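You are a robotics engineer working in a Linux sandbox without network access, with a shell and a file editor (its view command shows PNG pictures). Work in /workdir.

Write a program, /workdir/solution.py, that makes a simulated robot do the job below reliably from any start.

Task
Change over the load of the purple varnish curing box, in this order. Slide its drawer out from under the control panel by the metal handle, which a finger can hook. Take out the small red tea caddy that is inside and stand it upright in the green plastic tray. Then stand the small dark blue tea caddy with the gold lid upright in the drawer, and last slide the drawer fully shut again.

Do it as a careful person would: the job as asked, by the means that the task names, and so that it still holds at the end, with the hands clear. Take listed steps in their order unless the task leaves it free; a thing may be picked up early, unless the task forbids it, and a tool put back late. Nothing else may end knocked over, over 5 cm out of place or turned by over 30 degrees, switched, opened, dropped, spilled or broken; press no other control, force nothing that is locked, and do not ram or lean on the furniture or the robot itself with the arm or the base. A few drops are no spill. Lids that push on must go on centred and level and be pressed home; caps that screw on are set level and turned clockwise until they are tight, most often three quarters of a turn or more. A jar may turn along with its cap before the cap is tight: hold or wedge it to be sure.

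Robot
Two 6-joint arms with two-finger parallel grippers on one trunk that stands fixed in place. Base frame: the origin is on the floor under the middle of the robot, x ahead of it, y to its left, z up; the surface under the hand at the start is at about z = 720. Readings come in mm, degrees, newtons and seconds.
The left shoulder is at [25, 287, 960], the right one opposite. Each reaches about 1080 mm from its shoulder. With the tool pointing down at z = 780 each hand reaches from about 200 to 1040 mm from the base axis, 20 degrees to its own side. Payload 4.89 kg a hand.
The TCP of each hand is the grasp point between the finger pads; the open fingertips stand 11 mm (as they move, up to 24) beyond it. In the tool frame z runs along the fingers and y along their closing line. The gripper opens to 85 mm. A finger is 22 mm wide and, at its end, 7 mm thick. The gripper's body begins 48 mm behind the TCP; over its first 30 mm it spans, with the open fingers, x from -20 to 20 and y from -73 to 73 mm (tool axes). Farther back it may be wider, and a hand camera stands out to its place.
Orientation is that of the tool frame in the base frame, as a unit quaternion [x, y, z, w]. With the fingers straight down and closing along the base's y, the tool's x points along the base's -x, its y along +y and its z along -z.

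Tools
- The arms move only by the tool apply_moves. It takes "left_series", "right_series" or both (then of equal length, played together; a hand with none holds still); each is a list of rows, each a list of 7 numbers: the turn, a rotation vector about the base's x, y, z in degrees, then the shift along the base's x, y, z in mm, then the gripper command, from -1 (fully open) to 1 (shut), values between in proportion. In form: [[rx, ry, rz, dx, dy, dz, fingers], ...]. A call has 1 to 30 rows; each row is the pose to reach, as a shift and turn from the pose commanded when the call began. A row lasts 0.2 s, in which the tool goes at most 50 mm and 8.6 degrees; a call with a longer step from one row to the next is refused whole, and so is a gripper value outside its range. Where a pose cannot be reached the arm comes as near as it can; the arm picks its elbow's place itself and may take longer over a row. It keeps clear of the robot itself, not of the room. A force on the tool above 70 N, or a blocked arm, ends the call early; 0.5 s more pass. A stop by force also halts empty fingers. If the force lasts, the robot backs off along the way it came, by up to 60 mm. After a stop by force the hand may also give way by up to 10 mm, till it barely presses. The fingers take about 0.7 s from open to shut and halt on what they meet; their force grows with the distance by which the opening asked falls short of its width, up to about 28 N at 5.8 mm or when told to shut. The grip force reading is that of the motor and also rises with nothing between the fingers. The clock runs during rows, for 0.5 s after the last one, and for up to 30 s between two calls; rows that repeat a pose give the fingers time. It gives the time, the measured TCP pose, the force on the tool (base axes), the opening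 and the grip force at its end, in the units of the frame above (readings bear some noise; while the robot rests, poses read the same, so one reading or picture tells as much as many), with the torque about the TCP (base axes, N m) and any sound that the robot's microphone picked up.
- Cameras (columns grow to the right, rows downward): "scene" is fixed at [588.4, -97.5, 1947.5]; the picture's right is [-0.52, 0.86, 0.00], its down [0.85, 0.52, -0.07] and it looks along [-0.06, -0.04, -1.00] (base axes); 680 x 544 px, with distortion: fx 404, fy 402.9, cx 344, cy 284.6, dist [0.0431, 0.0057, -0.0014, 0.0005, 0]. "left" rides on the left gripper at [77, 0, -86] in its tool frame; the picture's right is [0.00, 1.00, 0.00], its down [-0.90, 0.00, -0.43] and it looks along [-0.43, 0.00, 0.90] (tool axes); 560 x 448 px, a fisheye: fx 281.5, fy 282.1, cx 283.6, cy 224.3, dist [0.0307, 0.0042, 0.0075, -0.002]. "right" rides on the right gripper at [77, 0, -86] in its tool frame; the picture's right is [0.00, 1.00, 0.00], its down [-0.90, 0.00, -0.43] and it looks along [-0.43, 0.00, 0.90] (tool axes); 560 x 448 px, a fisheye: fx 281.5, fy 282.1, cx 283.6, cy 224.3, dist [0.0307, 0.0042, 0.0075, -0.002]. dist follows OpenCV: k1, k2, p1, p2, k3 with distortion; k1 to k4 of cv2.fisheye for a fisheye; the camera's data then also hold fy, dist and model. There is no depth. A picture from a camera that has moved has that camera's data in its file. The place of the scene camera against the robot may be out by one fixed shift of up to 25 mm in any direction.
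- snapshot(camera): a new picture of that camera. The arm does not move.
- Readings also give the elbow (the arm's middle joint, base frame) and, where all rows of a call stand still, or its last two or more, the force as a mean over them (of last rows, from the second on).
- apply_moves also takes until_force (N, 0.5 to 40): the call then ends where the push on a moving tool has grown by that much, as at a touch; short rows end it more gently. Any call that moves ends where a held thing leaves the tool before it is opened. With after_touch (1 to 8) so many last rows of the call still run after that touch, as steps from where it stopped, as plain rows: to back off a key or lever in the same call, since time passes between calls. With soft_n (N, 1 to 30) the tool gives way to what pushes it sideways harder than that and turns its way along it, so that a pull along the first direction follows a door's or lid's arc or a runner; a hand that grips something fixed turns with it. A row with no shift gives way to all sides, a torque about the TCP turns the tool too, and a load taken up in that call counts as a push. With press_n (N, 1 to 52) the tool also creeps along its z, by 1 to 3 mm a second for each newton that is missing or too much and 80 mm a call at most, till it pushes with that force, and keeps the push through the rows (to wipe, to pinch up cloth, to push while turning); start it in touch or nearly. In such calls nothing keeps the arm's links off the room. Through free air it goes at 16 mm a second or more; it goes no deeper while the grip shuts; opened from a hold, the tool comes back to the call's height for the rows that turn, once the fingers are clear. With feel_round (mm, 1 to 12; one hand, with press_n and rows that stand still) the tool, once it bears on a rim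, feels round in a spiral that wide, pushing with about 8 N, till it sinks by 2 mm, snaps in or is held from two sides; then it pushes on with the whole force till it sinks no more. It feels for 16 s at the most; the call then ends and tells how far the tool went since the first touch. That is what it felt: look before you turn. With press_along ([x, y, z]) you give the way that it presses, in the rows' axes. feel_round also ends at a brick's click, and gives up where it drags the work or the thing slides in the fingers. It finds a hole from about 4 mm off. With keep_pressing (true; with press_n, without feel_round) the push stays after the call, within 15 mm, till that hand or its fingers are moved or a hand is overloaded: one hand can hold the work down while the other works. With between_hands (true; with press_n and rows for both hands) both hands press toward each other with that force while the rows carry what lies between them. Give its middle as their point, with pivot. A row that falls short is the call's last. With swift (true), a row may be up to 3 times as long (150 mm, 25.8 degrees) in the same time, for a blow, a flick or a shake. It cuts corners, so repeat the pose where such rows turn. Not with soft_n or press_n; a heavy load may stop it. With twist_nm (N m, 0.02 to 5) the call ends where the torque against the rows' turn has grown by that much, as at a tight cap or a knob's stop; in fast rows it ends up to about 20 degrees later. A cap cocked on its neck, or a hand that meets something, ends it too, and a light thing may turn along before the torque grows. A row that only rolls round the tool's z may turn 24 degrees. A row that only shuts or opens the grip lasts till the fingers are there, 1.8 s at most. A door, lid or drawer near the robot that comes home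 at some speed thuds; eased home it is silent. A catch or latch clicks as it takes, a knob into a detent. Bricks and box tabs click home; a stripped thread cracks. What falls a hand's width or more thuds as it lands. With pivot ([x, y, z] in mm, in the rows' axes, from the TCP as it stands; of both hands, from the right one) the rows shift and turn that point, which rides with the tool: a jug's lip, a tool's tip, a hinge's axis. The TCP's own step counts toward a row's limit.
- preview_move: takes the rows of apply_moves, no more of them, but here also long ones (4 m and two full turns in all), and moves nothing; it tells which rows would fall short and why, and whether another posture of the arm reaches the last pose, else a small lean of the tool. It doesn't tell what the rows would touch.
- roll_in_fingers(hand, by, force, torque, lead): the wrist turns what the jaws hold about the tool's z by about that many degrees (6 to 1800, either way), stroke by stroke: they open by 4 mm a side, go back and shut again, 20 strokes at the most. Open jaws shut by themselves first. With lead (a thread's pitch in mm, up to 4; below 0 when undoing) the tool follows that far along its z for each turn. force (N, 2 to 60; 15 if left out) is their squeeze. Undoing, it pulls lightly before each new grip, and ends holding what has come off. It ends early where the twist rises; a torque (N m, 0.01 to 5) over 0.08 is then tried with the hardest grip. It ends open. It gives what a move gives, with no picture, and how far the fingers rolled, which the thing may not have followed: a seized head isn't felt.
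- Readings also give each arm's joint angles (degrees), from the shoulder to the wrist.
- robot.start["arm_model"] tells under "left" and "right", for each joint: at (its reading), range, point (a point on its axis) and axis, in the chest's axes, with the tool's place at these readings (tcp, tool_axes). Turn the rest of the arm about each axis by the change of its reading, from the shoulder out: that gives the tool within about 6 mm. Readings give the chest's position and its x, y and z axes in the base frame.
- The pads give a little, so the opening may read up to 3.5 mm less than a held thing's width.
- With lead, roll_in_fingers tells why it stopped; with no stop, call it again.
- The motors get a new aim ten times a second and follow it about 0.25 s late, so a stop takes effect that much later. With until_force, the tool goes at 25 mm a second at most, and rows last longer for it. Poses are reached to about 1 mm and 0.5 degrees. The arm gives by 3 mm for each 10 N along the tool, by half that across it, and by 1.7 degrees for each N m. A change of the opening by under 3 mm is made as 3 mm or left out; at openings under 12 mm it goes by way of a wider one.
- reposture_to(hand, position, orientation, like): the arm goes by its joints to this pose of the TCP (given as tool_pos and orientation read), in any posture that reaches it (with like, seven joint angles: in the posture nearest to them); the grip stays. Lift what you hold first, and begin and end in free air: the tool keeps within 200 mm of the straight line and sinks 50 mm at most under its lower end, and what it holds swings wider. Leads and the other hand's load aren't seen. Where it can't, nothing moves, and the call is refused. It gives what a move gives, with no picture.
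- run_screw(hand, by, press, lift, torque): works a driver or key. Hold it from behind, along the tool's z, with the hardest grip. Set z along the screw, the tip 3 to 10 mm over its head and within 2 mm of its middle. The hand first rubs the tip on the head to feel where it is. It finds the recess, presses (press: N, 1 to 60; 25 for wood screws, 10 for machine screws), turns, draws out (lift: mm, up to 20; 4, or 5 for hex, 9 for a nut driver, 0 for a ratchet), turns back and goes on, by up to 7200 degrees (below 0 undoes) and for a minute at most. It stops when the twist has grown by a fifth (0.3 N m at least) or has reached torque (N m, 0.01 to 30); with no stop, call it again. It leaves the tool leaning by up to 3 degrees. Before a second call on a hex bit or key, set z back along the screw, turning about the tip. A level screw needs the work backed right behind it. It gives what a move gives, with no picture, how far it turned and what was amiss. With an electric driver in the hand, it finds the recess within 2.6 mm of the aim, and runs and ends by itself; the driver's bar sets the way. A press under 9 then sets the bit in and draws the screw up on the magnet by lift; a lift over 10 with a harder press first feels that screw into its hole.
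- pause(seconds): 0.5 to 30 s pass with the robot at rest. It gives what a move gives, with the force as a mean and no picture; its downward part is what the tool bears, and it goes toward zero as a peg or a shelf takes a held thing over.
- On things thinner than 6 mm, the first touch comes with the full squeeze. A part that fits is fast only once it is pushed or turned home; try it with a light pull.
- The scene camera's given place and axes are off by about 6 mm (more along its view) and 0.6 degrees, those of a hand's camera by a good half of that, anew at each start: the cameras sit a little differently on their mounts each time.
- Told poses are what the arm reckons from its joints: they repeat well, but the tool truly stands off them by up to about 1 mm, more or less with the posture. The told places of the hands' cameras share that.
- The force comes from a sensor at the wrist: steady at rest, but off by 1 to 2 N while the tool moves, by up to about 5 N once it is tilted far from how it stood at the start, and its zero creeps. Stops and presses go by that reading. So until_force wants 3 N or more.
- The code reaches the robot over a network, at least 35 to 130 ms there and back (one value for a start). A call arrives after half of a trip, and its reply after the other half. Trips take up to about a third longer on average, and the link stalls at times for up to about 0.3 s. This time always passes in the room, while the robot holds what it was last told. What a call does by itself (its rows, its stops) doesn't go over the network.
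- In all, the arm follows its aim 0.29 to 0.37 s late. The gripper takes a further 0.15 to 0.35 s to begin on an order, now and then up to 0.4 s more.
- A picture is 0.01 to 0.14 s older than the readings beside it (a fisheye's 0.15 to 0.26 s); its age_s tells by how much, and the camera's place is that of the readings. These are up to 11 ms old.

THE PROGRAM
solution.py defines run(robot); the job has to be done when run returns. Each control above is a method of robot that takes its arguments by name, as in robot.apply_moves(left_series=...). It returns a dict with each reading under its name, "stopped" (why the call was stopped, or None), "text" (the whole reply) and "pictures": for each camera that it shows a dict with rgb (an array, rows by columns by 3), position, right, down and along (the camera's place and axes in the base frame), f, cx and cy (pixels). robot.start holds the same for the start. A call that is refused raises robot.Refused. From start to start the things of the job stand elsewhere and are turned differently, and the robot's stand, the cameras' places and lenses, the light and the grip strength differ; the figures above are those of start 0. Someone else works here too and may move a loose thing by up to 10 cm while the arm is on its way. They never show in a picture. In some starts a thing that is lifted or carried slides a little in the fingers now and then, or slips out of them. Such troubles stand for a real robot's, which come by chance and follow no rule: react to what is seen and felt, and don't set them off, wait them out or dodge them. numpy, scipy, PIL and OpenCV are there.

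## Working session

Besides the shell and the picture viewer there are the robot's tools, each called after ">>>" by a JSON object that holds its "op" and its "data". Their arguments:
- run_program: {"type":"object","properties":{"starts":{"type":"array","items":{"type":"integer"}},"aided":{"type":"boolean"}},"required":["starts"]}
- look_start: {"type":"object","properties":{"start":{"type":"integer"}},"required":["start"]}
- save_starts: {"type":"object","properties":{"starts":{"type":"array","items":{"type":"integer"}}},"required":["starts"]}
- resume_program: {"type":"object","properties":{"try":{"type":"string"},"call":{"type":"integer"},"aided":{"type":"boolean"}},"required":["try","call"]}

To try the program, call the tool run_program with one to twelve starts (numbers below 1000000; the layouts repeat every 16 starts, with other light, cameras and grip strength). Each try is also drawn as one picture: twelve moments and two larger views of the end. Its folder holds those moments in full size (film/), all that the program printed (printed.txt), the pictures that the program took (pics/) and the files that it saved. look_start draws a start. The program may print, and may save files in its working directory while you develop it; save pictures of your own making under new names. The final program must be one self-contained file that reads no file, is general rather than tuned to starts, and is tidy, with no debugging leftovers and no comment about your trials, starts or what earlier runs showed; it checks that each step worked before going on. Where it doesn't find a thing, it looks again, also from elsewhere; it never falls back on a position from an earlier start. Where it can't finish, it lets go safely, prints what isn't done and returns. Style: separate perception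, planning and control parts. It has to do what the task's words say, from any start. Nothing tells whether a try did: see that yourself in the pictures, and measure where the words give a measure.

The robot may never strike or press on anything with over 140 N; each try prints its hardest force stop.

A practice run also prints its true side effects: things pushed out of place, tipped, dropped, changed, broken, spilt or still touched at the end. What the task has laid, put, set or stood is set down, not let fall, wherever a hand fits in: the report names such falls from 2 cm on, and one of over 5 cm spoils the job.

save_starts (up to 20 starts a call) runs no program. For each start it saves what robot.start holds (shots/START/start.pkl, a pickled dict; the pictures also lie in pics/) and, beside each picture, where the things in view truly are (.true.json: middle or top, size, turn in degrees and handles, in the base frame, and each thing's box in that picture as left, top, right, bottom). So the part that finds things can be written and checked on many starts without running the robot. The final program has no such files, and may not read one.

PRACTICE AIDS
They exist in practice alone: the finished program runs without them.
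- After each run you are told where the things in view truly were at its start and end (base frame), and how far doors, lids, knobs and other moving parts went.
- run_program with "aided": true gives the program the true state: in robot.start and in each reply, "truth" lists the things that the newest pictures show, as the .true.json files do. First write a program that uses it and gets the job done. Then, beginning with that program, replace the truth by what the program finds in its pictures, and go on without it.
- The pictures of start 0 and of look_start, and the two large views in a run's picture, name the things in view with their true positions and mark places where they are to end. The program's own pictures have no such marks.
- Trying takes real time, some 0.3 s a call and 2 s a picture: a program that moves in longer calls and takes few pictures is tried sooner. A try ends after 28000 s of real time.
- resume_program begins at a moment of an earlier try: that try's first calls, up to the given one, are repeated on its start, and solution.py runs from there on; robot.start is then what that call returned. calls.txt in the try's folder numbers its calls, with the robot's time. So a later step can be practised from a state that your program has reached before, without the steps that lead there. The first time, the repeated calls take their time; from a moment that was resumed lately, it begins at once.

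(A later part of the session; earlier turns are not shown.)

```bash
cd /workdir && cat src/3_*.py
```

```text
# ======================================================================================
# Planning
# ======================================================================================

HOVER_Z = TABLE_Z + 180.0
PARKING = {"left": np.array([380.0, 560, 1050, 0, 0, 0]),
           "right": np.array([380.0, -560, 1050, 0, 0, 0])}
YAWS = np.arange(-240.0, 241.0, 7.5)
PITCHES = np.arange(-63.0, 46.0, 4.5)
OPENING_COSTS = {80.0: 0.0, 66.0: 1.5, 57.0: 4.5}
GRIP_DEPTH = 13.0       # a held caddy's middle lies this far beyond the TCP
RISE = 45.0             # lifts the fingertips from a grip to just over the caddy
BAR_DEPTH = 5.0         # and the held handle bar this far
BAR_OPENING = 30.0
LEAST_ROOM, AMPLE_ROOM = 0.0, 25.0
DRAG_LENGTH = 40.0
DRAG_COST = 24.0        # a caddy that is harder to take than this is first drawn into the open


class Chain:
    """The joints of one arm; it works on many postures at once."""

    def __init__(self, start, side):
        model, chest = start["arm_model"][side], np.array(start["chest axes"])
        moving = np.linalg.norm(model["axis"], axis=1) > 0.5
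        self.points = start["chest position"] + np.array(model["point"])[moving] @ chest
        self.axes = unit(np.array(model["axis"])[moving] @ chest)
        self.home = np.array(model["at"])[moving]
        self.home_pose = pose_of(start[f"{side}_tool_pos"], start[f"{side}_orientation"])
        low, high = np.array(model["range"])[moving].T
        margins = np.array([10, 10, 13, 10, 10, 6])
        self.low, self.high = low + margins, high - margins
        self.low[4], self.high[4] = 20.0, 160.0     # the wrist never passes through straight

    def forward(self, joints):
        """The TCP, the tool's axes, and a point and the direction of each joint's axis."""
        turn, shift = np.tile(np.eye(3), (len(joints), 1, 1)), np.zeros((len(joints), 3))
        points, axes = [], []
        for point, axis, angles in zip(self.points, self.axes, (joints - self.home).T):
            points.append(turn @ point + shift)
            axes.append(turn @ axis)
            turn = turn @ Rotation.from_rotvec(np.outer(angles, axis), degrees=True).as_matrix()
            shift = points[-1] - turn @ point
        return (turn @ self.home_pose[:3] + shift, turn @ orientation(self.home_pose),
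                np.stack(points, axis=1), np.stack(axes, axis=1))

    def solve(self, poses):
        """Which poses the arm reaches in its present kind of posture, and for each
        points along its forearm and wrist. A pose's yaw counts its full turns."""
        out, home = poses[:, :2] - self.points[0, :2], self.home_pose[:3] - self.points[0]
        swing = wrap(np.degrees(np.arctan2(out[:, 1], out[:, 0])) - bearing(home))
        joints = np.tile(self.home, (len(poses), 1))
        joints[:, 0] += swing * self.axes[0, 2]
        joints[:, 5] += (poses[:, 3] - self.home_pose[3] - swing) * self.axes[5, 2]
        goals = orientation(poses)
        for _ in range(20):
            joints[:, :5] = joints[:, :5].clip(self.low[:5], self.high[:5])
            tcp, tool, points, axes = self.forward(joints)
            twist = Rotation.from_matrix(goals @ tool.transpose(0, 2, 1)).as_rotvec()
            error = np.c_[poses[:, :3] - tcp, 300 * twist]
            effect = np.concatenate([np.cross(axes, tcp[:, None] - points), 300 * axes], axis=2)
            step = np.linalg.solve(effect @ effect.transpose(0, 2, 1) + 100 * np.eye(6),
                                   effect @ error[:, :, None])[:, :, 0]
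            joints += np.degrees(step).clip(-20, 20)
        wrist = tcp - 242 * tool[:, :, 2]
        reached = ((np.linalg.norm(error, axis=1) < 1.0)
                   & (joints[:, 5] > self.low[5]) & (joints[:, 5] < self.high[5])
                   & (np.linalg.norm((wrist - self.points[0])[:, :2], axis=1) > 240))
        nodes = [(points[:, 2] + points[:, 3]) / 2, points[:, 3], points[:, 4], wrist,
                 tcp - 170 * tool[:, :, 2]]
        links = [np.linspace(a + 25 * unit(a - b), b, 4, axis=1) for a, b in zip(nodes, nodes[1:])]
        return reached, np.concatenate(links, axis=1)


def distance_to(obstacles, points):
    """For each set of points (sets, points, 3) the least distance to any obstacle,
    negative inside one. Beyond 100 mm it is not told apart."""
    least = np.full(len(points), 100.0)
    middles = points.mean(axis=1)
    spread = np.linalg.norm(points - middles[:, None], axis=2).max(initial=0.0)

    def signed(frame, block, where):
        local = frame.to_local(where)
        excess = np.maximum(block[0] - local, local - block[1])
        outside = np.maximum(excess, 0.0)
        length = np.sqrt(np.einsum("...i,...i", outside, outside))
        depth = np.maximum(np.maximum(excess[..., 0], excess[..., 1]), excess[..., 2])
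        return length + np.minimum(depth, 0.0)

    for frame, block in obstacles:
        near = signed(frame, block, middles) - spread < least
        least[near] = np.minimum(least[near], signed(frame, block, points[near]).min(axis=1))
    return least


def raised(poses):
    return shifted(poses, RISE * UP)


def room_cost(room):
    cost = (np.maximum(0.0, AMPLE_ROOM - room) / 7) ** 2 + np.maximum(0.0, 6 - room)
    return np.where(room > LEAST_ROOM, cost, np.inf)


def tilt_cost(pitch):
    return (pitch / 25) ** 2


def posed(points, poses):
    """Points given in the tool frame, in the base frame at each of some poses."""
    return poses[:, None, :3] + points @ orientation(poses).transpose(0, 2, 1)


def camera_places(poses):
    return poses[:, :3] + orientation(poses) @ CAMERA_PLACE


def grips(centre, yaws, pitches):
    """Poses that hold a caddy with its middle at a point."""
    poses = np.array([(*centre, yaw, 0.0, pitch) for yaw in yaws for pitch in pitches])
    poses[:, :3] -= GRIP_DEPTH * orientation(poses)[:, :, 2]
    return poses


def bar_grip(drawer, hold):
    """The pose that pinches the handle bar; hold is (yaw against the box, lean)."""
    bar = drawer.to_base((0, 0, BAR_HEIGHT))
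    return backed(np.r_[bar, drawer.yaw + hold[0], hold[1], 0.0], BAR_DEPTH)


def bar_look(drawer, hold):
    """A pose from which the bar is seen against the drawer's front."""
    return np.r_[drawer.to_base((-130, 0, BAR_HEIGHT + 80)), bar_grip(drawer, hold)[3:]]


@dataclass(frozen=True)
class Carry:
    """A caddy's way through the air. The goal is the name of a bin, or "table" on a detour; the
    height is that of the caddy's middle over the floor there."""
    side: str
    pick: np.ndarray
    opening: float
    goal: str
    height: float
    place: np.ndarray
    release: float


@dataclass(frozen=True)
class Drag:
    """A pull on a caddy's top with the shut fingertips, which leaves it on its floor."""
    side: str
    pick: np.ndarray
    shift: np.ndarray
    opening: float = SHUT


class Planner:
    """Chooses among poses by reach, by room round the hand and by a few preferences."""

    def __init__(self, start, bench):
        self.chains = {side: Chain(start, side) for side in PARKING}
        self.bench = bench

    def hover(self, poses):
        """Poses high over grips, drawn back from the controls on the box's face."""
        poses = np.array(poses, float)
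        middles = poses[..., :3] + GRIP_DEPTH * orientation(poses)[..., 2]
        depth, aside, _ = self.bench.box.to_local(middles).T
        back = np.clip(depth + 70 - BOX_FACE, 0, 45) * (np.abs(aside) < BOX_BODY[1][1])
        poses[..., :3] -= np.multiply.outer(back, heading(self.bench.box.yaw))
        poses[..., 2] = HOVER_Z
        return poses

    def room(self, side, poses, hand, without=None, at=None):
        """The distance of hand and arm from the obstacles; -inf for poses out of reach."""
        reached, links = self.chains[side].solve(poses)
        obstacles = self.bench.obstacles(without, at)
        over_table = links[reached, :, 2].min(axis=1) - TABLE_Z - 20
        room = np.full(len(poses), -np.inf)
        room[reached] = np.minimum(
            distance_to(obstacles, posed(hand, poses[reached])),
            np.minimum(distance_to(obstacles, links[reached]), over_table) - LINK_RADIUS)
        return room

    def sight_costs(self, poses, target, without):
        """A cost for obstacles near the camera's line of sight to a point."""
        line = np.linspace(camera_places(poses), np.tile(target, (len(poses), 1)), 30, axis=1)
        room = distance_to(self.bench.obstacles(without, target), line[:, :-3])
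        return (np.maximum(0.0, 30 - room) / 15) ** 2 + 10 * (room < 5)

    def lane_room(self, side, poses, hand, colour, at):
        """The least room on the way from hovering down to each pose."""
        room = self.room(side, poses, hand, colour, at)
        room[~self.chains[side].solve(self.hover(poses))[0]] = -np.inf
        obstacles = self.bench.obstacles(colour, at)
        for lane in np.linspace(raised(poses), self.hover(poses), 3):
            clear = room > LEAST_ROOM
            room[clear] = np.minimum(room[clear], distance_to(obstacles, posed(hand, lane[clear])))
        return room

    def grip_costs(self, side, poses, foot, colour):
        """The cost of each grip on a caddy with its foot at a point, and the opening
        that goes with it."""
        shut = np.vstack(finger_parts(2 * CADDY_RADIUS))
        usable = np.ones(len(poses), bool)
        costs, openings = np.full(len(poses), np.inf), np.zeros(len(poses))
        for opening, price in OPENING_COSTS.items():
            hand = np.vstack([hand_points(opening), shut])
            usable[usable] = posed(hand, poses[usable])[:, :, 2].min(axis=1) > foot[2] + 3
            room = np.full(len(poses), -np.inf)
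            if usable.any():
                room[usable] = self.lane_room(side, poses[usable], hand, colour, foot)
            cost = price + tilt_cost(poses[:, 5]) + room_cost(room)
            openings[cost < costs] = opening
            costs = np.minimum(costs, cost)
            usable &= (room > -15) & (room < AMPLE_ROOM)
        return costs, openings

    @staticmethod
    def travel_costs(now, poses):
        return (np.linalg.norm(poses[:, :2] - now[:2], axis=1) / 800
                + np.abs(poses[:, 3:] - now[3:]).sum(axis=1) / 120)

    def handle_hold(self):
        """The arm and the hold with the most room over the drawer's whole travel."""
        def merit(choice):
            side, hold = choice
            rooms = []
            for extension in (0.0, DRAWER_TRAVEL):
                planner = copy(self)
                planner.bench = replace(self.bench, extension=extension)
                grip = bar_grip(planner.bench.drawer, hold)
                look = bar_look(planner.bench.drawer, hold)
                rooms += [*planner.room(side, np.array([backed(grip, 15), backed(grip, 60)]),
                                        hand_points(BAR_OPENING), "handle"),
                          *planner.room(side, look[None], hand_points(FULL_GAP))]
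                if not self.chains[side].solve(shifted(grip, (10, 0, 0))[None])[0][0]:
                    return -np.inf
            return min(12.0, *rooms)

        choices = [(side, (-90.0 * sense, lean * sense))
                   for lean in (45, 40, 35) for side in self.chains for sense in (1, -1)]
        best = max(choices, key=merit)
        if merit(best) < 0:
            raise Unfinished("neither arm has room to work the drawer's handle")
        return best

    def looks(self, target, now, distance):
        """Up to two (side, pose) that see a point aslant, from different directions."""
        poses = np.array([(0, 0, 0, yaw, 0, pitch) for yaw in YAWS[::4] for pitch in (5, 20, 35)])
        rays = np.array([np.sin(0.55) * heading(yaw) - np.cos(0.55) * UP for yaw in poses[:, 3]])
        poses[:, :3] = target - distance * rays - camera_places(poses)
        ranked = []
        for side in self.chains:
            room = self.room(side, poses, hand_points(FULL_GAP))
            costs = (self.sight_costs(poses, target + 20 * UP, "caddies")
                     + self.travel_costs(now[side], poses) + np.abs(poses[:, 5] - 20) / 15)
            ranked += [(costs[i], side, poses[i]) for i in np.flatnonzero(room > AMPLE_ROOM)]
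        ranked.sort(key=lambda look: look[0])
        others = [look for look in ranked if abs(wrap(look[2][3] - ranked[0][2][3])) > 80]
        return [(side, pose) for _, side, pose in ranked[:1] + others[:1]]

    def picks(self, colour, now, shunned):
        """(cost, side, pose, opening) of all ways to take a caddy, the cheapest first."""
        caddy = self.bench.caddies[colour]
        yaws = YAWS + self.bench.box.yaw
        if caddy.lying:
            yaws = bearing(caddy.axis) + np.array([-360, -180, 0, 180, 360])
        poses = grips(caddy.centre, yaws, PITCHES)
        extra = self.sight_costs(self.hover(poses), caddy.centre + caddy.half_height * UP, colour)
        for yaw in shunned:
            extra += 8 * (np.abs(wrap(2 * (poses[:, 3] - yaw))) < 60)
        found = []
        for side in self.chains:
            costs, openings = self.grip_costs(side, poses, caddy.foot, colour)
            costs += self.travel_costs(now[side], poses) + extra
            found += [(costs[i], side, poses[i], openings[i]) for i in np.flatnonzero(costs < np.inf)]
        return sorted(found, key=lambda pick: pick[0])

    def placing(self, colour, side, start, pitch, goal, height, budget=np.inf):
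        """(cost, pose, opening) of the best way to set a caddy down; inf if there is none."""
        if goal == "table":
            spots = np.reshape(self.bench.bare_spots, (-1, 3))
            spots = spots[[self.bench.floor_under(spot) == TABLE_Z for spot in spots]]
            off_aim = np.linalg.norm(spots - TABLE_MIDDLE, axis=1) / 300
        else:
            compartment = self.bench.bins()[goal]
            spots = compartment.spots(CADDY_RADIUS + 22, 5)
            off_aim = (np.linalg.norm(spots - compartment.middle, axis=1) / 50) ** 2
        best = (np.inf, None, None)
        for i in np.argsort(off_aim):
            body = cylinder(spots[i] + height * UP, UP, CADDY_RADIUS + 6, [0])
            if off_aim[i] + tilt_cost(pitch) > min(best[0], budget):
                break
            if distance_to(self.bench.obstacles(colour, spots[i]), body[None])[0] < 10:
                continue
            poses = grips(spots[i] + height * UP, YAWS + self.bench.box.yaw, [pitch])
            costs, openings = self.grip_costs(side, poses, spots[i], colour)
            costs += np.abs(poses[:, 3] - start[3]) / 120 + off_aim[i]
            if costs.min() < best[0]:
                best = (costs.min(), poses[np.argmin(costs)], openings[np.argmin(costs)])
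        return best

    def carry(self, colour, goal, picks):
        """The carry that stands a caddy in its goal, or else one that brings that nearer.
        Pitching the hand by a right angle on the way turns the caddy by as much."""
        caddy = self.bench.caddies[colour]

        def righting(pose):
            return [0] if caddy.upright else [90 * round(heading(pose[3]) @ caddy.axis)]

        if caddy.upright or caddy.lying:
            stages = [(goal, CADDY_HEIGHT / 2, righting), ("table", CADDY_HEIGHT / 2, righting)]
        else:
            stages = [("table", CADDY_RADIUS, lambda pose: [90, -90])]
        stages.append(("table", caddy.half_height, lambda pose: [0]))
        for stage, height, turns in stages:
            best, least, known = None, np.inf, {}
            for cost, side, pick, opening in picks:
                for pitch in pick[5] + np.array(turns(pick)):
                    if cost >= least or not PITCHES[0] <= pitch <= PITCHES[-1]:
                        continue
                    if (side, pitch) not in known:
                        known[side, pitch] = self.placing(colour, side, pick, pitch, stage, height,
                                                          least - cost)
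                    more, place, release = known[side, pitch]
                    if cost + more < least:
                        best = Carry(side, pick, opening, stage, height, place, release)
                        least = cost + more
            if best is not None:
                return best
        return None

    def drag(self, colour, now):
        """The drag that takes a caddy farthest into the open, or None."""
        caddy = self.bench.caddies[colour]
        ways = np.array([heading(self.bench.box.yaw + yaw) for yaw in range(0, 360, 15)])
        ends = caddy.centre + DRAG_LENGTH * ways
        columns = np.linspace(ends, ends + (HOVER_Z - caddy.centre[2]) * UP, 6, axis=1)
        way = ways[np.argmax(distance_to(self.bench.obstacles(colour, caddy.foot), columns)
                             - 0.1 * np.linalg.norm(ends - TABLE_MIDDLE, axis=1))]
        touch = caddy.centre + caddy.half_height * UP - 5 * way
        poses = grips(touch, YAWS[::2] + self.bench.box.yaw, PITCHES[np.abs(PITCHES) <= 45])
        for pose, tool in zip(poses, orientation(poses)):
            lowest_edge = (-FINGER_HALF_WIDTH * np.sign(tool[2, 0]), 0, fingertip_reach(SHUT))
            pose[:3] = touch - tool @ lowest_edge
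        best, least = None, np.inf
        for side in self.chains:
            room = np.minimum(*(self.lane_room(side, end, hand_points(SHUT), colour, caddy.foot)
                                for end in (poses, shifted(poses, DRAG_LENGTH * way))))
            costs = (room_cost(room) + tilt_cost(poses[:, 5]) + self.travel_costs(now[side], poses)
                     + self.sight_costs(self.hover(poses), touch, colour))
            if costs.min() < least:
                best, least = Drag(side, poses[np.argmin(costs)], DRAG_LENGTH * way), costs.min()
        return best

    def move(self, colour, goal, now, shunned):
        """The next carry or drag on a caddy's way to its goal."""
        picks = self.picks(colour, now, shunned)
        move = (self.carry(colour, goal, [pick for pick in picks if pick[0] < DRAG_COST])
                or self.drag(colour, now) or self.carry(colour, goal, picks))
        if move is None:
            raise Setback(f"there is no clear way to take the {colour} caddy")
        return move

    def route(self, side, start, goal, gap, load=None):
        """Poses to pass on the way to a goal; straight if that is clear."""
        hand = hand_points(round(gap))
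        if load is not None:
            hand = np.vstack([hand, cylinder(GRIP_DEPTH * UP, UP, 28, (-28, 0, 28), 8)])
        routes = [[goal]]
        for shift in ((-80, 0, 0), (0, 0, 110), (-80, 0, 110), (-170, 0, 0), (-170, 0, 110)):
            middle = shifted((start + goal) / 2, shift)
            routes += [[middle, goal], [shifted(start, shift), shifted(goal, shift), goal],
                       [np.r_[middle[:3], start[3:]], np.r_[middle[:3], goal[3:]], goal]]
        hub = np.array([560.0, PARKING[side][1] / 2, 1020.0])
        routes.append([np.r_[hub, start[3:]], np.r_[hub, goal[3:]], goal])
        ends = self.room(side, np.array([start, goal]), hand, load)
        enough = min([20.0, *(ends[ends > -5] - 2)])
        rooms = []
        for route in routes:
            legs = [np.linspace(a, b, 25)[1:] for a, b in zip([start] + route, route)]
            rooms.append(self.room(side, np.vstack(legs), hand, load).min())
            if rooms[-1] >= enough:
                return route
        if max(rooms) < 0:
            raise Setback(f"there is no clear way for the {side} arm")
        return routes[np.argmax(rooms)]
```

```bash
cd /workdir && cat src/4_*.py src/5_*.py
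```

```text
# ======================================================================================
# Control
# ======================================================================================

FREE_STEP, LOADED_STEP, TURN_STEP = 45.0, 30.0, 8.0     # at most, in one row
GIVE = 0.17     # about how far the arm gives for each newton


class Arm:
    """One arm with its gripper and its camera."""

    def __init__(self, robot, side):
        self.robot, self.side = robot, side
        self.pose = np.zeros(6)
        self._read(robot.start)
        self.asked_gap = min(self.gap, FULL_GAP)
        self.camera_offset = camera_offset(robot.start["pictures"][side], self.pose, self.gap)

    def _read(self, reply):
        pose = pose_of(reply[f"{self.side}_tool_pos"], reply[f"{self.side}_orientation"])
        pose[3] = self.pose[3] + wrap(pose[3] - self.pose[3])
        self.pose = pose
        self.gap = reply[f"{self.side}_finger_gap"]
        self.force = np.array(reply[f"{self.side}_contact_force"])

    def _play(self, turns, shifts, **options):
        """Runs rows and tells why they were stopped, if they were."""
        fingers = np.full(len(shifts), 1 - 2 * self.asked_gap / FULL_GAP)
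        rows = np.c_[turns, shifts, fingers].tolist()
        reply = self.robot.apply_moves(**{f"{self.side}_series": rows}, **options)
        self._read(reply)
        return reply["stopped"]

    def holds(self, width):
        return self.asked_gap == SHUT and abs(self.gap - width) < 5

    def look(self):
        picture = self.robot.snapshot(camera=self.side)["pictures"][self.side]
        return View(picture, self.pose, self.gap, self.camera_offset)

    def set_gap(self, gap):
        self.asked_gap = gap
        self._play(np.zeros((3, 3)), np.zeros((3, 3)))

    def move(self, goal):
        """Goes straight to a pose through free air, easing in and out."""
        start, way = self.pose, goal - self.pose
        step = LOADED_STEP if self.asked_gap == SHUT else FREE_STEP
        rows = np.pi / 2 * max(np.linalg.norm(way[:3]) / step, np.abs(way[3:]).sum() / TURN_STEP)
        calls = int(rows // 24) + 1
        eased = (1 - np.cos(np.linspace(0, np.pi, int(rows / calls) + 4)[1:])) / 2
        for call in range(calls):
            poses = start + np.outer((call + eased) / calls, way)
            turns = Rotation.from_matrix(orientation(poses) @ orientation(self.pose).T)
            stopped = self._play(turns.as_rotvec(degrees=True), poses[:, :3] - self.pose[:3])
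            if stopped:
                raise Setback(f"the {self.side} arm was {stopped}")
        if np.abs(goal - self.pose).max() > 8:
            raise Setback(f"the {self.side} arm did not reach its aim")

    def shift(self, shift, step, **options):
        """Shifts the tool at an even pace; tells why it was stopped, if it was."""
        count = int(np.linalg.norm(shift) // step) + 1
        for rows in np.array_split(np.arange(count), -(-count // 30)):
            shifts = np.outer(np.arange(1, len(rows) + 1) / count, shift)
            stopped = self._play(np.zeros_like(shifts), shifts, **options)
            if stopped:
                return stopped
        return None

    def feel_to(self, point, step=5.0, force=6.0):
        """Goes toward a point till it touches something; tells whether it stopped early."""
        return self.shift(point - self.pose[:3], step, until_force=force) is not None

    def drag(self, shift):
        """Presses lightly down on what is under the fingertips and draws it along."""
        shifts = np.vstack([np.zeros((5, 3)), np.linspace(0 * shift, shift, 20)])
        self._play(np.zeros_like(shifts), shifts, press_n=5.0, press_along=[0, 0, -1])

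    def slide(self, direction, length, rest_force, press):
        """Slides what the fingers hold along its runners to their end, which is about
        length away, and presses it there. Sideways it gives way to the runners. Yields
        the distance gone after each stretch."""
        start, gone, friction = self.pose[:3], 0.0, 0.0
        for _ in range(30):
            load = self.force - rest_force
            resistance, left = -load @ direction, length - gone
            if resistance > 50 or (left < 3 and resistance > friction + press):
                self.shift(0.8 * GIVE * load, 2.0)
                return
            if left > 4:
                friction = resistance
            stretch = np.clip(left - 5, 2.5, 35 if gone else 15)
            sideways = GIVE * (load + resistance * direction)
            self.shift(stretch * direction + sideways, 6.0 if stretch > 10 else 2.0)
            if not self.holds(2 * BAR_RADIUS):
                raise Setback("the handle slipped from the fingers")
            gone = (self.pose[:3] - start) @ direction
            yield gone


# ======================================================================================
# The job
# ======================================================================================

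ATTEMPTS = 10
SEARCH_POINTS = [np.array([x, y, TABLE_Z]) for y in (-400, 0, -700, 400) for x in (800, 450)]


class Job:
    """The steps of the job. Each one looks, acts and checks the outcome."""

    def __init__(self, robot):
        self.robot = robot
        self.bench = Bench()
        self.planner = Planner(robot.start, self.bench)
        self.arms = {side: Arm(robot, side) for side in PARKING}
        self.handle_arm = self.handle_hold = None
        self.shunned = []       # yaws at which the hand has met something

    # ---- getting about

    def poses(self):
        return {side: arm.pose for side, arm in self.arms.items()}

    def follow_route(self, arm, goal, load=None):
        gap = arm.gap if load else arm.asked_gap
        for pose in self.planner.route(arm.side, arm.pose, goal, gap, load):
            arm.move(pose)

    def park(self, but=None):
        for arm in self.arms.values():
            if arm is not but and np.abs(arm.pose - PARKING[arm.side]).max() > 10:
                self.follow_route(arm, PARKING[arm.side])

    def travel(self, arm, goal, gap, load=None):
        """Takes an arm to a pose, with the other one out of the way. The fingers close
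        to the gap on the way, but open to it only on arrival."""
        self.park(but=arm)
        arm.asked_gap = min(arm.asked_gap, gap)
        self.follow_route(arm, goal, load)
        if arm.asked_gap < gap:
            arm.set_gap(gap)

    def rise(self, arm):
        """Leaves a grip, or the way down to one, by the planned lane."""
        if arm.pose[2] < self.bench.floor_under(arm.pose[:3]) + RISE + CADDY_RADIUS:
            arm.move(raised(arm.pose))
        if arm.pose[2] < HOVER_Z - 5:
            arm.move(self.planner.hover(arm.pose))

    # ---- finding things

    def scene(self):
        self.park()
        return View(self.robot.snapshot(camera="scene")["pictures"]["scene"])

    def views_of(self, point, distance=300.0):
        """A hand camera's view of a point, and then one from another side."""
        for side, pose in self.planner.looks(point, self.poses(), distance):
            try:
                self.travel(self.arms[side], pose, FULL_GAP)
            except Setback as setback:
                print(f"Leaving out one view: {setback}.")
                continue
            yield self.arms[side].look()

    def views(self, likely=None):
        """Ever more views: of the likely place, of the scene, and all over the table."""
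        if likely is not None:
            yield from self.views_of(likely)
        yield self.scene()
        for point in SEARCH_POINTS:
            yield from self.views_of(point, 440.0)

    def survey(self):
        bench = self.bench
        for view in self.views():
            bench.bare_spots += find_bare_spots(view)
            bench.box = bench.box or find_box(view)
            tray, seen = find_tray(view) or (None, 0.0)
            if bench.tray is None and seen > 0.75:
                bench.tray = tray
            if bench.box and bench.tray:
                break
        else:
            raise Unfinished(f"the {'tray' if bench.box else 'box'} was not found")
        side, self.handle_hold = self.planner.handle_hold()
        self.handle_arm = self.arms[side]
        bench.box = self.sight_bar()

    def sight_bar(self):
        """Where the drawer is, seen by its bar from close before it."""
        arm, drawer = self.handle_arm, self.bench.drawer
        for aside in ((0, 0, 0), (0, 0, 0), (-50, 0, 0), (-30, 50, 25), (-30, -50, 25)):
            self.travel(arm, shifted(bar_look(drawer, self.handle_hold), aside), FULL_GAP)
            found = find_bar(arm.look(), drawer)
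            if found is not None:
                if np.linalg.norm(found.origin - drawer.origin) < 15:
                    return found
                drawer = found
        raise Unfinished("the drawer's handle was not found")

    def sightings(self, view, colour, near=None):
        """What may be this caddy in a view; the other one is left out."""
        others = [caddy.centre for name, caddy in self.bench.caddies.items() if name != colour]
        found = [caddy for caddy in find_caddies(view, colour, self.bench)
                 if caddy.colour_seen or all(apart(caddy.centre, other) > 35 for other in others)]
        if near is not None:
            found.sort(key=lambda caddy: apart(caddy.centre, near) / 1000 - caddy.fit)
        return found

    def sight_caddy(self, view, colour, near):
        """The caddy as a close view shows it about a point, or None."""
        return next((caddy for caddy in self.sightings(view, colour, near)
                     if caddy.fit > GOOD_FIT and apart(caddy.centre, near) < 170), None)

    def find_caddy(self, colour, likely=None):
        """Searches till a close view has shown the caddy's shape, and some view its colour."""
        self.bench.caddies.pop(colour, None)
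        ruled_out = []
        for view in self.views(likely):
            for guess in self.sightings(view, colour, likely)[:2]:
                coloured = guess.colour_seen and guess.fit > GOOD_FIT
                if not coloured and any(apart(guess.centre, point) < 40 for point in ruled_out):
                    continue
                close = [view] if np.linalg.norm(view.position - guess.centre) < 380 else []
                for closer in itertools.chain(close, self.views_of(guess.centre)):
                    caddy = self.sight_caddy(closer, colour, guess.centre)
                    if caddy is not None and (caddy.colour_seen or coloured):
                        self.bench.caddies[colour] = caddy
                        return
                ruled_out.append(guess.centre)
        raise Unfinished(f"the {colour} caddy was not found")

    def resight_caddy(self, arm, colour):
        """Looks at the caddy again and tells how far it now is from where it was seen."""
        last = self.bench.caddies[colour]
        caddy = self.sight_caddy(arm.look(), colour, last.centre)
        if caddy is None:
            raise Setback(f"the {colour} caddy does not show where it was")
        self.bench.caddies[colour] = caddy
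        return caddy.centre - last.centre

    def resight_tray(self, view):
        """Tells whether a view shows that the tray has been moved, and notes its place."""
        tray, _ = find_tray(view, self.bench.tray) or (None, 0.0)
        if tray is None or not moved(self.bench.tray, tray):
            return False
        self.bench.tray = tray
        return True

    # ---- the drawer

    def note_extension(self):
        self.bench.extension = -self.bench.box.to_local(self.sight_bar().origin)[0]

    def slide_drawer(self, extension, press):
        """Pinches the handle and slides the drawer to one end of its travel."""
        arm, bench = self.handle_arm, self.bench
        grip, before = bar_grip(bench.drawer, self.handle_hold), bench.extension
        arm.asked_gap = BAR_OPENING
        arm.move(backed(grip, 60))
        rest_force = arm.force
        try:
            arm.feel_to(grip[:3], force=8.0)
            if np.linalg.norm(arm.pose[:3] - grip[:3]) > 10:
                raise Setback("a finger met something before the handle")
            arm.set_gap(SHUT)
            if not arm.holds(2 * BAR_RADIUS):
                raise Setback("the fingers missed the handle")
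            start, sense = arm.pose[:3], 1.0 if extension > 0 else -1.0
            for gone in arm.slide(-sense * heading(bench.box.yaw), sense * (extension - before),
                                  rest_force, press):
                bench.extension = before + sense * gone
            if apart(start, arm.pose) > DRAWER_TRAVEL / 2:
                bench.box = Frame(bench.box.origin, bearing(sense * (start - arm.pose[:3])))
        finally:
            arm.set_gap(BAR_OPENING)
            arm.move(backed(arm.pose, 60))
            arm.move(bar_look(bench.drawer, self.handle_hold))

    def work_drawer(self, extension, tolerance, press):
        """Slides the drawer till a look at its handle shows it where it is wanted."""
        for _ in range(ATTEMPTS // 2):
            try:
                self.slide_drawer(extension, press)
            except Setback as setback:
                print(f"Setback: {setback}.")
            self.note_extension()
            if abs(self.bench.extension - extension) < tolerance:
                return
            press += 10
        raise Unfinished(f"the drawer stands {self.bench.extension:.0f} mm out")

    def open_drawer(self):
        self.work_drawer(DRAWER_TRAVEL, 15.0, press=5.0)

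    def shut_drawer(self):
        self.note_extension()
        self.work_drawer(0.0, 2.5, press=15.0)

    # ---- the caddies

    def line_up(self, colour, goal):
        """Plans the next move and hovers over the caddy till it is seen to stay put."""
        move = self.planner.move(colour, goal, self.poses(), self.shunned)
        for _ in range(ATTEMPTS):
            arm = self.arms[move.side]
            self.travel(arm, self.planner.hover(move.pick), move.opening)
            self.resight_caddy(arm, colour)
            move = self.planner.move(colour, goal, self.poses(), self.shunned)
            hover = self.planner.hover(move.pick)
            if move.side == arm.side and np.abs(hover - arm.pose).max() < 16:
                self.travel(arm, hover, move.opening)
                return move
        raise Setback(f"the {colour} caddy keeps moving")

    def descend(self, arm, pose, colour, slack=5.0):
        """Feels its way down to a pose by the caddy."""
        arm.feel_to(pose[:3])
        if arm.pose[2] > pose[2] + slack:
            self.shunned.append(pose[3])
            raise Setback(f"the hand met something over the {colour} caddy")

    def drag(self, arm, move, colour):
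        self.descend(arm, raised(move.pick), colour)
        self.descend(arm, shifted(move.pick, 3 * UP), colour)
        arm.drag(move.shift)
        self.rise(arm)
        caddy = self.bench.caddies[colour]
        self.bench.caddies[colour] = replace(caddy, centre=caddy.centre + move.shift)
        self.resight_caddy(arm, colour)

    def pick_up(self, arm, move, colour):
        self.descend(arm, raised(move.pick), colour)
        shift = self.resight_caddy(arm, colour)
        if np.linalg.norm(shift) > 7:
            raise Setback(f"the {colour} caddy has been moved")
        arm.move(shifted(raised(move.pick), shift))
        self.descend(arm, shifted(move.pick, shift), colour, slack=12.0)
        arm.set_gap(SHUT)
        if not arm.holds(2 * CADDY_RADIUS):
            arm.set_gap(move.opening)
            raise Setback(f"the fingers missed the {colour} caddy")
        self.rise(arm)

    def lower(self, arm, place, colour):
        """Lowers the held caddy till something bears it; tells whether that is the floor."""
        touched = (arm.feel_to(raised(place)[:3], force=5.0)
                   or arm.feel_to(place[:3] + 15 * UP, step=4.0, force=5.0)
                   or arm.feel_to(place[:3] - 12 * UP, step=2.0, force=5.0))
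        if not arm.holds(2 * CADDY_RADIUS):
            raise Setback(f"the {colour} caddy slipped from the fingers")
        return touched and arm.pose[2] < place[2] + 30

    def deliver(self, arm, move, colour):
        """Sets the held caddy down at its goal, following the tray if that is moved."""
        place, release = move.place, move.release
        for _ in range(ATTEMPTS // 2):
            self.travel(arm, self.planner.hover(place), SHUT, colour)
            if move.goal == "tray" and self.resight_tray(arm.look()):
                _, place, release = self.planner.placing(colour, arm.side, arm.pose, place[5],
                                                         move.goal, move.height)
                if place is None:
                    break
                continue
            if self.lower(arm, place, colour):
                arm.set_gap(release)
                self.rise(arm)
                return
            self.rise(arm)
        raise Setback(f"the {colour} caddy found no clear place in the {move.goal}")

    def recover(self, arm, move, colour):
        """Clears a hand after a setback; a caddy still in it goes back to where it was."""
        self.rise(arm)
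        if arm.holds(2 * CADDY_RADIUS):
            self.travel(arm, self.planner.hover(move.pick), SHUT, colour)
            self.lower(arm, move.pick, colour)
            arm.set_gap(move.opening)
            self.rise(arm)

    def check_under(self, arm, colour):
        """Finds a caddy that the hand has just left, and the tray as it now stands."""
        below = np.r_[arm.pose[:2], self.bench.floor_under(arm.pose[:3]) + CADDY_RADIUS]
        view = arm.look()
        caddy = self.sight_caddy(view, colour, below)
        if self.bench.bins()["tray"].covers(below) and self.resight_tray(view) or caddy is None:
            self.find_caddy(colour, below)
        else:
            self.bench.caddies[colour] = caddy

    def stand_caddy(self, colour, goal, likely=None):
        """Stands a caddy upright in a bin, finding it anew after each setback. Only a
        caddy that was set down there counts, not one that fell in."""
        self.shunned = []
        self.find_caddy(colour, likely)
        for _ in range(ATTEMPTS):
            move = None
            try:
                move = self.line_up(colour, goal)
                arm = self.arms[move.side]
                if isinstance(move, Drag):
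                    self.drag(arm, move, colour)
                    continue
                self.pick_up(arm, move, colour)
                self.deliver(arm, move, colour)
            except Setback as setback:
                print(f"Setback: {setback}.")
                if move is None:
                    self.find_caddy(colour, self.bench.caddies[colour].centre)
                else:
                    self.recover(arm, move, colour)
                    self.check_under(arm, colour)
                continue
            self.check_under(arm, colour)
            caddy = self.bench.caddies[colour]
            if caddy.upright and self.bench.bins()[goal].covers(caddy.centre, CADDY_RADIUS - 8):
                return
        raise Unfinished(f"the {colour} caddy could not be stood in the {goal}")

    def unload(self):
        self.stand_caddy("red", "tray", self.bench.bins()["drawer"].middle)

    def load(self):
        self.stand_caddy("blue", "drawer")


def run(robot):
    job = Job(robot)
    steps = [("finding the box and the tray", job.survey),
             ("opening the drawer", job.open_drawer),
             ("standing the red caddy in the tray", job.unload),
             ("standing the blue caddy in the drawer", job.load),
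             ("shutting the drawer", job.shut_drawer)]
    try:
        while steps:
            steps[0][1]()
            print(f"Done: {steps.pop(0)[0]}.")
    except (Setback, Unfinished, robot.Refused) as trouble:
        print(f"Stopped: {trouble}. Not done: {'; '.join(name for name, _ in steps)}.")
    try:
        job.park()
    except (Setback, robot.Refused) as trouble:
        print(f"The arms stay where they are: {trouble}.")
```

```bash
cd /workdir && cat dev/mk.sh dev/wrap.py dev/scen.py dev/mks.py dev/lg.sh dev/tl.py; ls runs dev
```

```text
#!/bin/bash
cd /workdir
if [ "$1" = final ]; then cat src/*.py > solution.py; else cat src/*.py dev/wrap.py > solution.py; fi
python3 -c "import ast;ast.parse(open('solution.py').read())" && wc -l solution.py

# ---------------- dev wrapper
import pickle, time, traceback
np.set_printoptions(precision=1, suppress=True, linewidth=220)
_run = run
import builtins
def print(*a, **k):
    with open('log.txt', 'a') as f: builtins.print(*a, file=f, **k)
    if str(a[0]).startswith(('Setback', 'Stopped', 'Leaving', 'The arms', 'Traceback', 'Done: shut')): builtins.print(*a, **k)
class Spy:
    def __init__(s, robot):
        s.r = robot; s.start = robot.start; s.Refused = robot.Refused; s.n = 0; s.last = dict(robot.start); s.t0 = time.time()
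    def apply_moves(s, **k):
        r = s.r.apply_moves(**k); s.n += 1; s.last.update(r)
        side = 'left' if 'left_series' in k else 'right'; rows = k[side + '_series']
        print('  #%d t%.1f %s n%d %s uf%s ->' % (s.n, r['clock'], side[0], len(rows), np.array(rows[-1]), k.get('until_force', '')),
              pose_of(r[side + '_tool_pos'], r[side + '_orientation']), 'F', r[side + '_contact_force'], 'gap', r[side + '_finger_gap'],
              (r['stopped'] or '')[:150], [l for l in r['text'].split('\n') if 'sound' in l or 'short' in l or 'heard' in l])
        return r
    def snapshot(s, camera):
        r = s.r.snapshot(camera=camera); s.n += 1
        d = {k: v for k, v in s.last.items() if k != 'pictures'}; d.update(r)
        pickle.dump(d, open('v%03d_%s.pkl' % (s.n, camera), 'wb'))
        print('  #%d snap %s' % (s.n, camera), [(t['centre'], t['tilt']) for t in r.get('truth', []) if t['name'] == 'small tea caddy'],
              [(t['top'], t['yaw']) for t in r.get('truth', []) if t['name'] == 'pass tray'], [(t.get('handles'), t['now']) for t in r.get('truth', []) if t['name'] == 'varnish curing box drawer'])
        return r
def _log(name, show):
    f = globals()[name]
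    def g(*a, **k):
        out = f(*a, **k); print('   ', name, show(out)); return out
    globals()[name] = g
_log('find_box', lambda b: b); _log('find_bar', lambda b: b); _log('find_tray', lambda b: b); _log('camera_offset', lambda b: b)
_log('find_caddies', lambda cs: [(c.centre, c.axis, round(float(c.fit), 2), int(c.colour_seen)) for c in cs])
_move = Planner.move
def _mv(self, *a):
    m = _move(self, *a); print('    PLAN', m, 'room', self.lane_room(m.side, m.pick[None], hand_points(m.opening), a[0], self.bench.caddies[a[0]].foot)); return m
Planner.move = _mv
def run(robot):
    spy = Spy(robot)
    try: _run(spy)
    except Exception: traceback.print_exc(); print(traceback.format_exc())
    print('real time %.0f s' % (time.time() - spy.t0))

# ---------------- dev scenarios
SCEN = SCEN_TABLE
def _scenario(robot):
    key = tuple(robot.start['left_tool_pos'])
    names = SCEN.get(key, '').split()
    print('SCENARIO', names)
    if 'drag' in names:
        seen = set(); mv = Planner.move
        def move(self, colour, goal, now, shunned):
            if colour in seen: return mv(self, colour, goal, now, shunned)
            m = self.drag(colour, now); print('    FORCED', m); return m
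        Planner.move = move
        dg = Job.drag
        def drag(self, arm, m, colour):
            seen.add(colour); dg(self, arm, m, colour)
        Job.drag = drag
    for name in names:
        if name.startswith('drop'):
            _, col, pitch, dx, dy = name.split(':')
            def make(col=col, pitch=float(pitch), dx=float(dx), dy=float(dy)):
                done = []; lw = Job.lower
                def lower(self, arm, place, colour):
                    if colour == col and not done:
                        done.append(1); p = arm.pose.copy(); p[0] += dx; p[1] += dy; p[5] += pitch
                        arm.move(p); arm.set_gap(70.); arm.set_gap(SHUT); raise Setback('fake drop')
                    return lw(self, arm, place, colour)
                Job.lower = lower
            make()
        if name.startswith('flip'):
            col = name.split(':')[1]; count = []; fc = globals()['find_caddies']; dl = Job.deliver
            def find(view, colour, bench):
                out = fc(view, colour, bench)
                return [replace(c, axis=-c.axis) for c in out] if colour == col and len(count) < 2 else out
            def deliver(self, arm, m, colour):
                dl(self, arm, m, colour)
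                if colour == col: count.append(1)
            globals()['find_caddies'] = find; Job.deliver = deliver
_run2 = run
def run(robot):
    _scenario(robot); _run2(robot)
import sys,pickle,subprocess
subprocess.run(['/workdir/dev/mk.sh'])
T={}
for a in sys.argv[1:]:
    i,n=a.split('=')
    T[tuple(pickle.load(open(f'/workdir/shots/{i}/start.pkl','rb'))['left_tool_pos'])]=n.replace(',',' ')
open('/workdir/solution.py','a').write(open('/workdir/dev/scen.py').read().replace('SCEN_TABLE',repr(T)))
print(T)
#!/bin/bash
# usage: lg.sh run from-pattern lines [moves]
f=/workdir/runs/$1/log.txt
if [ -z "$4" ]; then grep -v "^  #[0-9]* t" $f; else cat $f; fi | sed -n "/$2/,\$p" | head -$3 | sed -E 's/array\(//g; s/np.float64//g; s/\]\)/]/g; s/ +/ /g; s/\[\(\[[0-9. ,-]*724.0\].*//; s/ uf / /; s/the force on the tool changed.*/TOUCH/' | cut -c1-${W:-210}
exec(open('/workdir/dev/tv.py').read().rsplit("if __name__",1)[0])
import glob,functools
calib=functools.lru_cache(None)(calib)
def load(run,n):
    f=glob.glob(f'/workdir/runs/{run}/v{n:03d}_*.pkl')[0]; c=f.split('_')[-1][:-4]; r=pickle.load(open(f,'rb')); i=int(run.split('start')[1])%16
    return r,c,i
def truebench(r,i):
    h,tray,blue=tr(i); T=r['truth']
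    d=[t for t in T if t['name']=='varnish curing box drawer']; t=[t for t in T if t['name']=='pass tray']
    t=t[0] if t else tray
    return Bench(Frame(np.r_[h[:2],720.],0.),d[0]['now'] if d else 200.,Frame(np.r_[t['top'][:2],720.],t['yaw']))
if __name__=='__main__':
    ts=[]
    for run,col,ns in [('008_start1','red',[47,50,52]),('008_start11','red',[71,57,89]),('008_start2','blue',[73,75,78]),('008_start7','blue',[77,80,82,86,103,115,121,158]),('008_start0','red',[33])]:
        for n in ns:
            r,c,i=load(run,n); cs=[t for t in r['truth'] if t['name']=='small tea caddy']; t=cs[0 if col=='red' else 1]
            ts.append(tile(r,c,t['centre'],col,truebench(r,i),i=i,S=200,half=50))
    sheet(ts,4)
dev:
box.png
cam.py
col.py
e1.py
e2.py
e3.py
kin.py
lg.sh
lib.py
mk.sh
mks.py
scen.py
scenes0.png
scenes1.png
scenes2.png
scenes3.png
t14.py
t3.py
t4.py
t5.py
t6.py
t7.py
tb.py
tb2.py
tb3.py
tb4.py
tc.py
tf.py
tl.py
tp.py
tplan.py
tv.py
v.png
v2.png
wrap.py

runs:
002_start6
003_start6
004_start6
005_start2
006_start2
007_start0
007_start1
007_start11
007_start14
007_start3
007_start7
008_start0
008_start1
008_start11
008_start14
008_start2
008_start3
008_start7
```

```bash
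cd /workdir && cat dev/tv.py && cat dev/t5.py && cat dev/tplan.py | head -40
```

```text
exec(open('/workdir/dev/tp.py').read().split("if __name__")[0])
def tile(r,c,p,colour,bench,half=45,S=170,i=6):
    v=mkview(r,c,calib(i,c)); rgb=r['pictures'][c]['rgb']
    u=v.project(np.array([p],float))[0]; h=half*v.scale_at(np.array(p,float)); k=S/(2*h)
    M=np.array([[k,0,S/2-k*u[0]],[0,k,S/2-k*u[1]]])
    a=cv2.warpAffine(rgb,M,(S,S),flags=cv2.INTER_CUBIC)
    m=np.zeros_like(rgb)+60
    for n,col in [('print',(150,150,100)),('purple',(120,0,160)),('green',(0,160,0)),('gold',(255,200,0)),('blue',(0,0,255)),('red',(255,0,0))]:
        if n in v.masks: m[v.masks[n]]=col
    m[v.blind]//=2
    b=cv2.warpAffine(m,M,(S,S),flags=cv2.INTER_NEAREST)
    for kk in find_caddies(v,colour,bench):
        if np.linalg.norm(kk.centre-p)<60:
            for pts in (kk.points(),kk.points(start=27)):
                o=v.outline(pts)*k+M[:,2]
                cv2.polylines(b,[o.round().astype(np.int32)],True,(255,255,255))
            cv2.putText(a,'%.2f %d %d'%(kk.fit,kk.axis[2],kk.colour_seen),(2,14),0,.45,(255,0,0))
            cv2.putText(a,str((kk.centre-p)[:2]),(2,S-4),0,.45,(255,0,0))
    return np.hstack([a,b])
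def sheet(ts,n=4,f='dev/v.png'):
    while len(ts)%n: ts.append(ts[0]*0)
    cv2.imwrite(f,np.vstack([np.hstack(ts[i:i+n]) for i in range(0,len(ts),n)])[:,:,::-1])
if __name__=='__main__':
    ts=[]
    for i in [1,2,3,9,10,13,14,15]:
        s=pickle.load(open(f'/workdir/shots/{i}/start.pkl','rb')); h,tray,blue=tr(i)
        ts+=[tile(s,'scene',blue,'blue',Bench(),60,i=i),tile(s,'right',blue,'blue',Bench(),60,i=i)]
    L=lambda f: pickle.load(open('/workdir/runs/'+f+'.pkl','rb'))
    for n in 'ab': ts.append(tile(L(f'004_start6/{n}_right'),'right',[803,-496,738],'blue',Bench()))
    for n in 'def': ts.append(tile(L(f'004_start6/{n}_right'),'right',[613,-446,744],'blue',Bench()))
    ts.append(tile(L(f'004_start6/d_scene'),'scene',[613,-446,744],'blue',Bench()))
    B=Bench(Frame(np.array([939.,50,720]),0),200.)
    for n in 'lm': ts.append(tile(L(f'003_start6/{n}_left'),'left',[933,-22,770],'red',B))
    sheet(ts)
exec(open('/workdir/dev/tplan.py').read().split("if __name__=='__main__':\n  rng")[0])
for i in [int(a) for a in sys.argv[1:]] or (1,7):
 s=pickle.load(open(f'/workdir/shots/{i}/start.pkl','rb')); B,blue=bench_of(i); B.extension=200.; P=Planner(s,B); print(B.box.origin)
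 for u in (78,90,120,160,200,210,220,227):
  row=[]; t0=time.time()
  for v in (-119,-110,-102,-90,0,90,102,110,119):
    B.caddies={'red':Caddy(B.drawer.to_base((u,v,50)),UP)}
    try:
        m=P.move('red','tray',PARKING,[])
        row.append('%s%4d %3d o%2d r%2d%s'%(m.side[0],m.pick[3],m.pick[5],m.opening,P.lane_room(m.side,m.pick[None],hand_points(m.opening),'red',B.caddies['red'].foot)[0],'D' if isinstance(m,Drag) else ' ' if m.goal=='tray' else '*'))
    except Setback: row.append(' '*17)
  print('%3d'%u,' | '.join(row),'%.1fs'%((time.time()-t0)/7))
exec(open('/workdir/dev/tp.py').read().split("if __name__")[0]); exec(open('/workdir/src/3_planning.py').read())
def bench_of(i):
    h,tray,blue=tr(i)
    return Bench(Frame(np.r_[h[:2],720.],0.),0.,Frame(np.r_[tray['top'][:2],720.],tray['yaw'])),blue
if __name__=='__main__':
  rng=np.random.default_rng(0)
  for i in [int(a) for a in sys.argv[1:]] or range(16):
    s=pickle.load(open(f'/workdir/shots/{i}/start.pkl','rb')); B,blue=bench_of(i); B.bare_spots=find_bare_spots(mkview(s,'scene'))
    P=Planner(s,B); t0=time.time(); side,hold=P.handle_hold(); t1=time.time()
    print(i,B.box.origin[:2],side,hold,'%.1fs'%(t1-t0),len(P.route(side,PARKING[side],bar_look(B.drawer,hold),85)))
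    B.extension=197.; now=dict(PARKING); now[side]=bar_look(B.drawer,hold)
    t0=time.time(); lk=P.looks(B.bins()['drawer'].middle,now,300); print('   look',lk,'%.1fs'%(time.time()-t0))
    for u,v in [(81,rng.uniform(-75,75)),(194,rng.uniform(-75,75))]:
        B.caddies={'red':Caddy(B.drawer.to_base((u,v,50)),UP)}
        t0=time.time(); m=P.move('red','tray',now,[]); t1=time.time()
        print('   red',u,round(v),m.side,m.pick,m.opening,m.goal,m.place,m.release,P.room(m.side,np.array([m.pick,m.place]),hand_points(m.opening),'red'),'%.1fs'%(t1-t0),len(P.route(m.side,now[m.side],hover(m.pick),80)),len(P.route(m.side,hover(m.pick),hover(m.place),47,'red')))
    B.caddies={'blue':Caddy(blue,UP)}
    t0=time.time(); m=P.move('blue','drawer',PARKING,[]); t1=time.time()
    print('   blue',m.side,m.pick,m.opening,m.goal,m.place,m.release,P.room(m.side,np.array([m.pick,m.place]),hand_points(m.opening),'blue'),'%.1fs'%(t1-t0),len(P.route(m.side,PARKING[m.side],hover(m.pick),80)),len(P.route(m.side,hover(m.pick),hover(m.place),47,'blue')))
```

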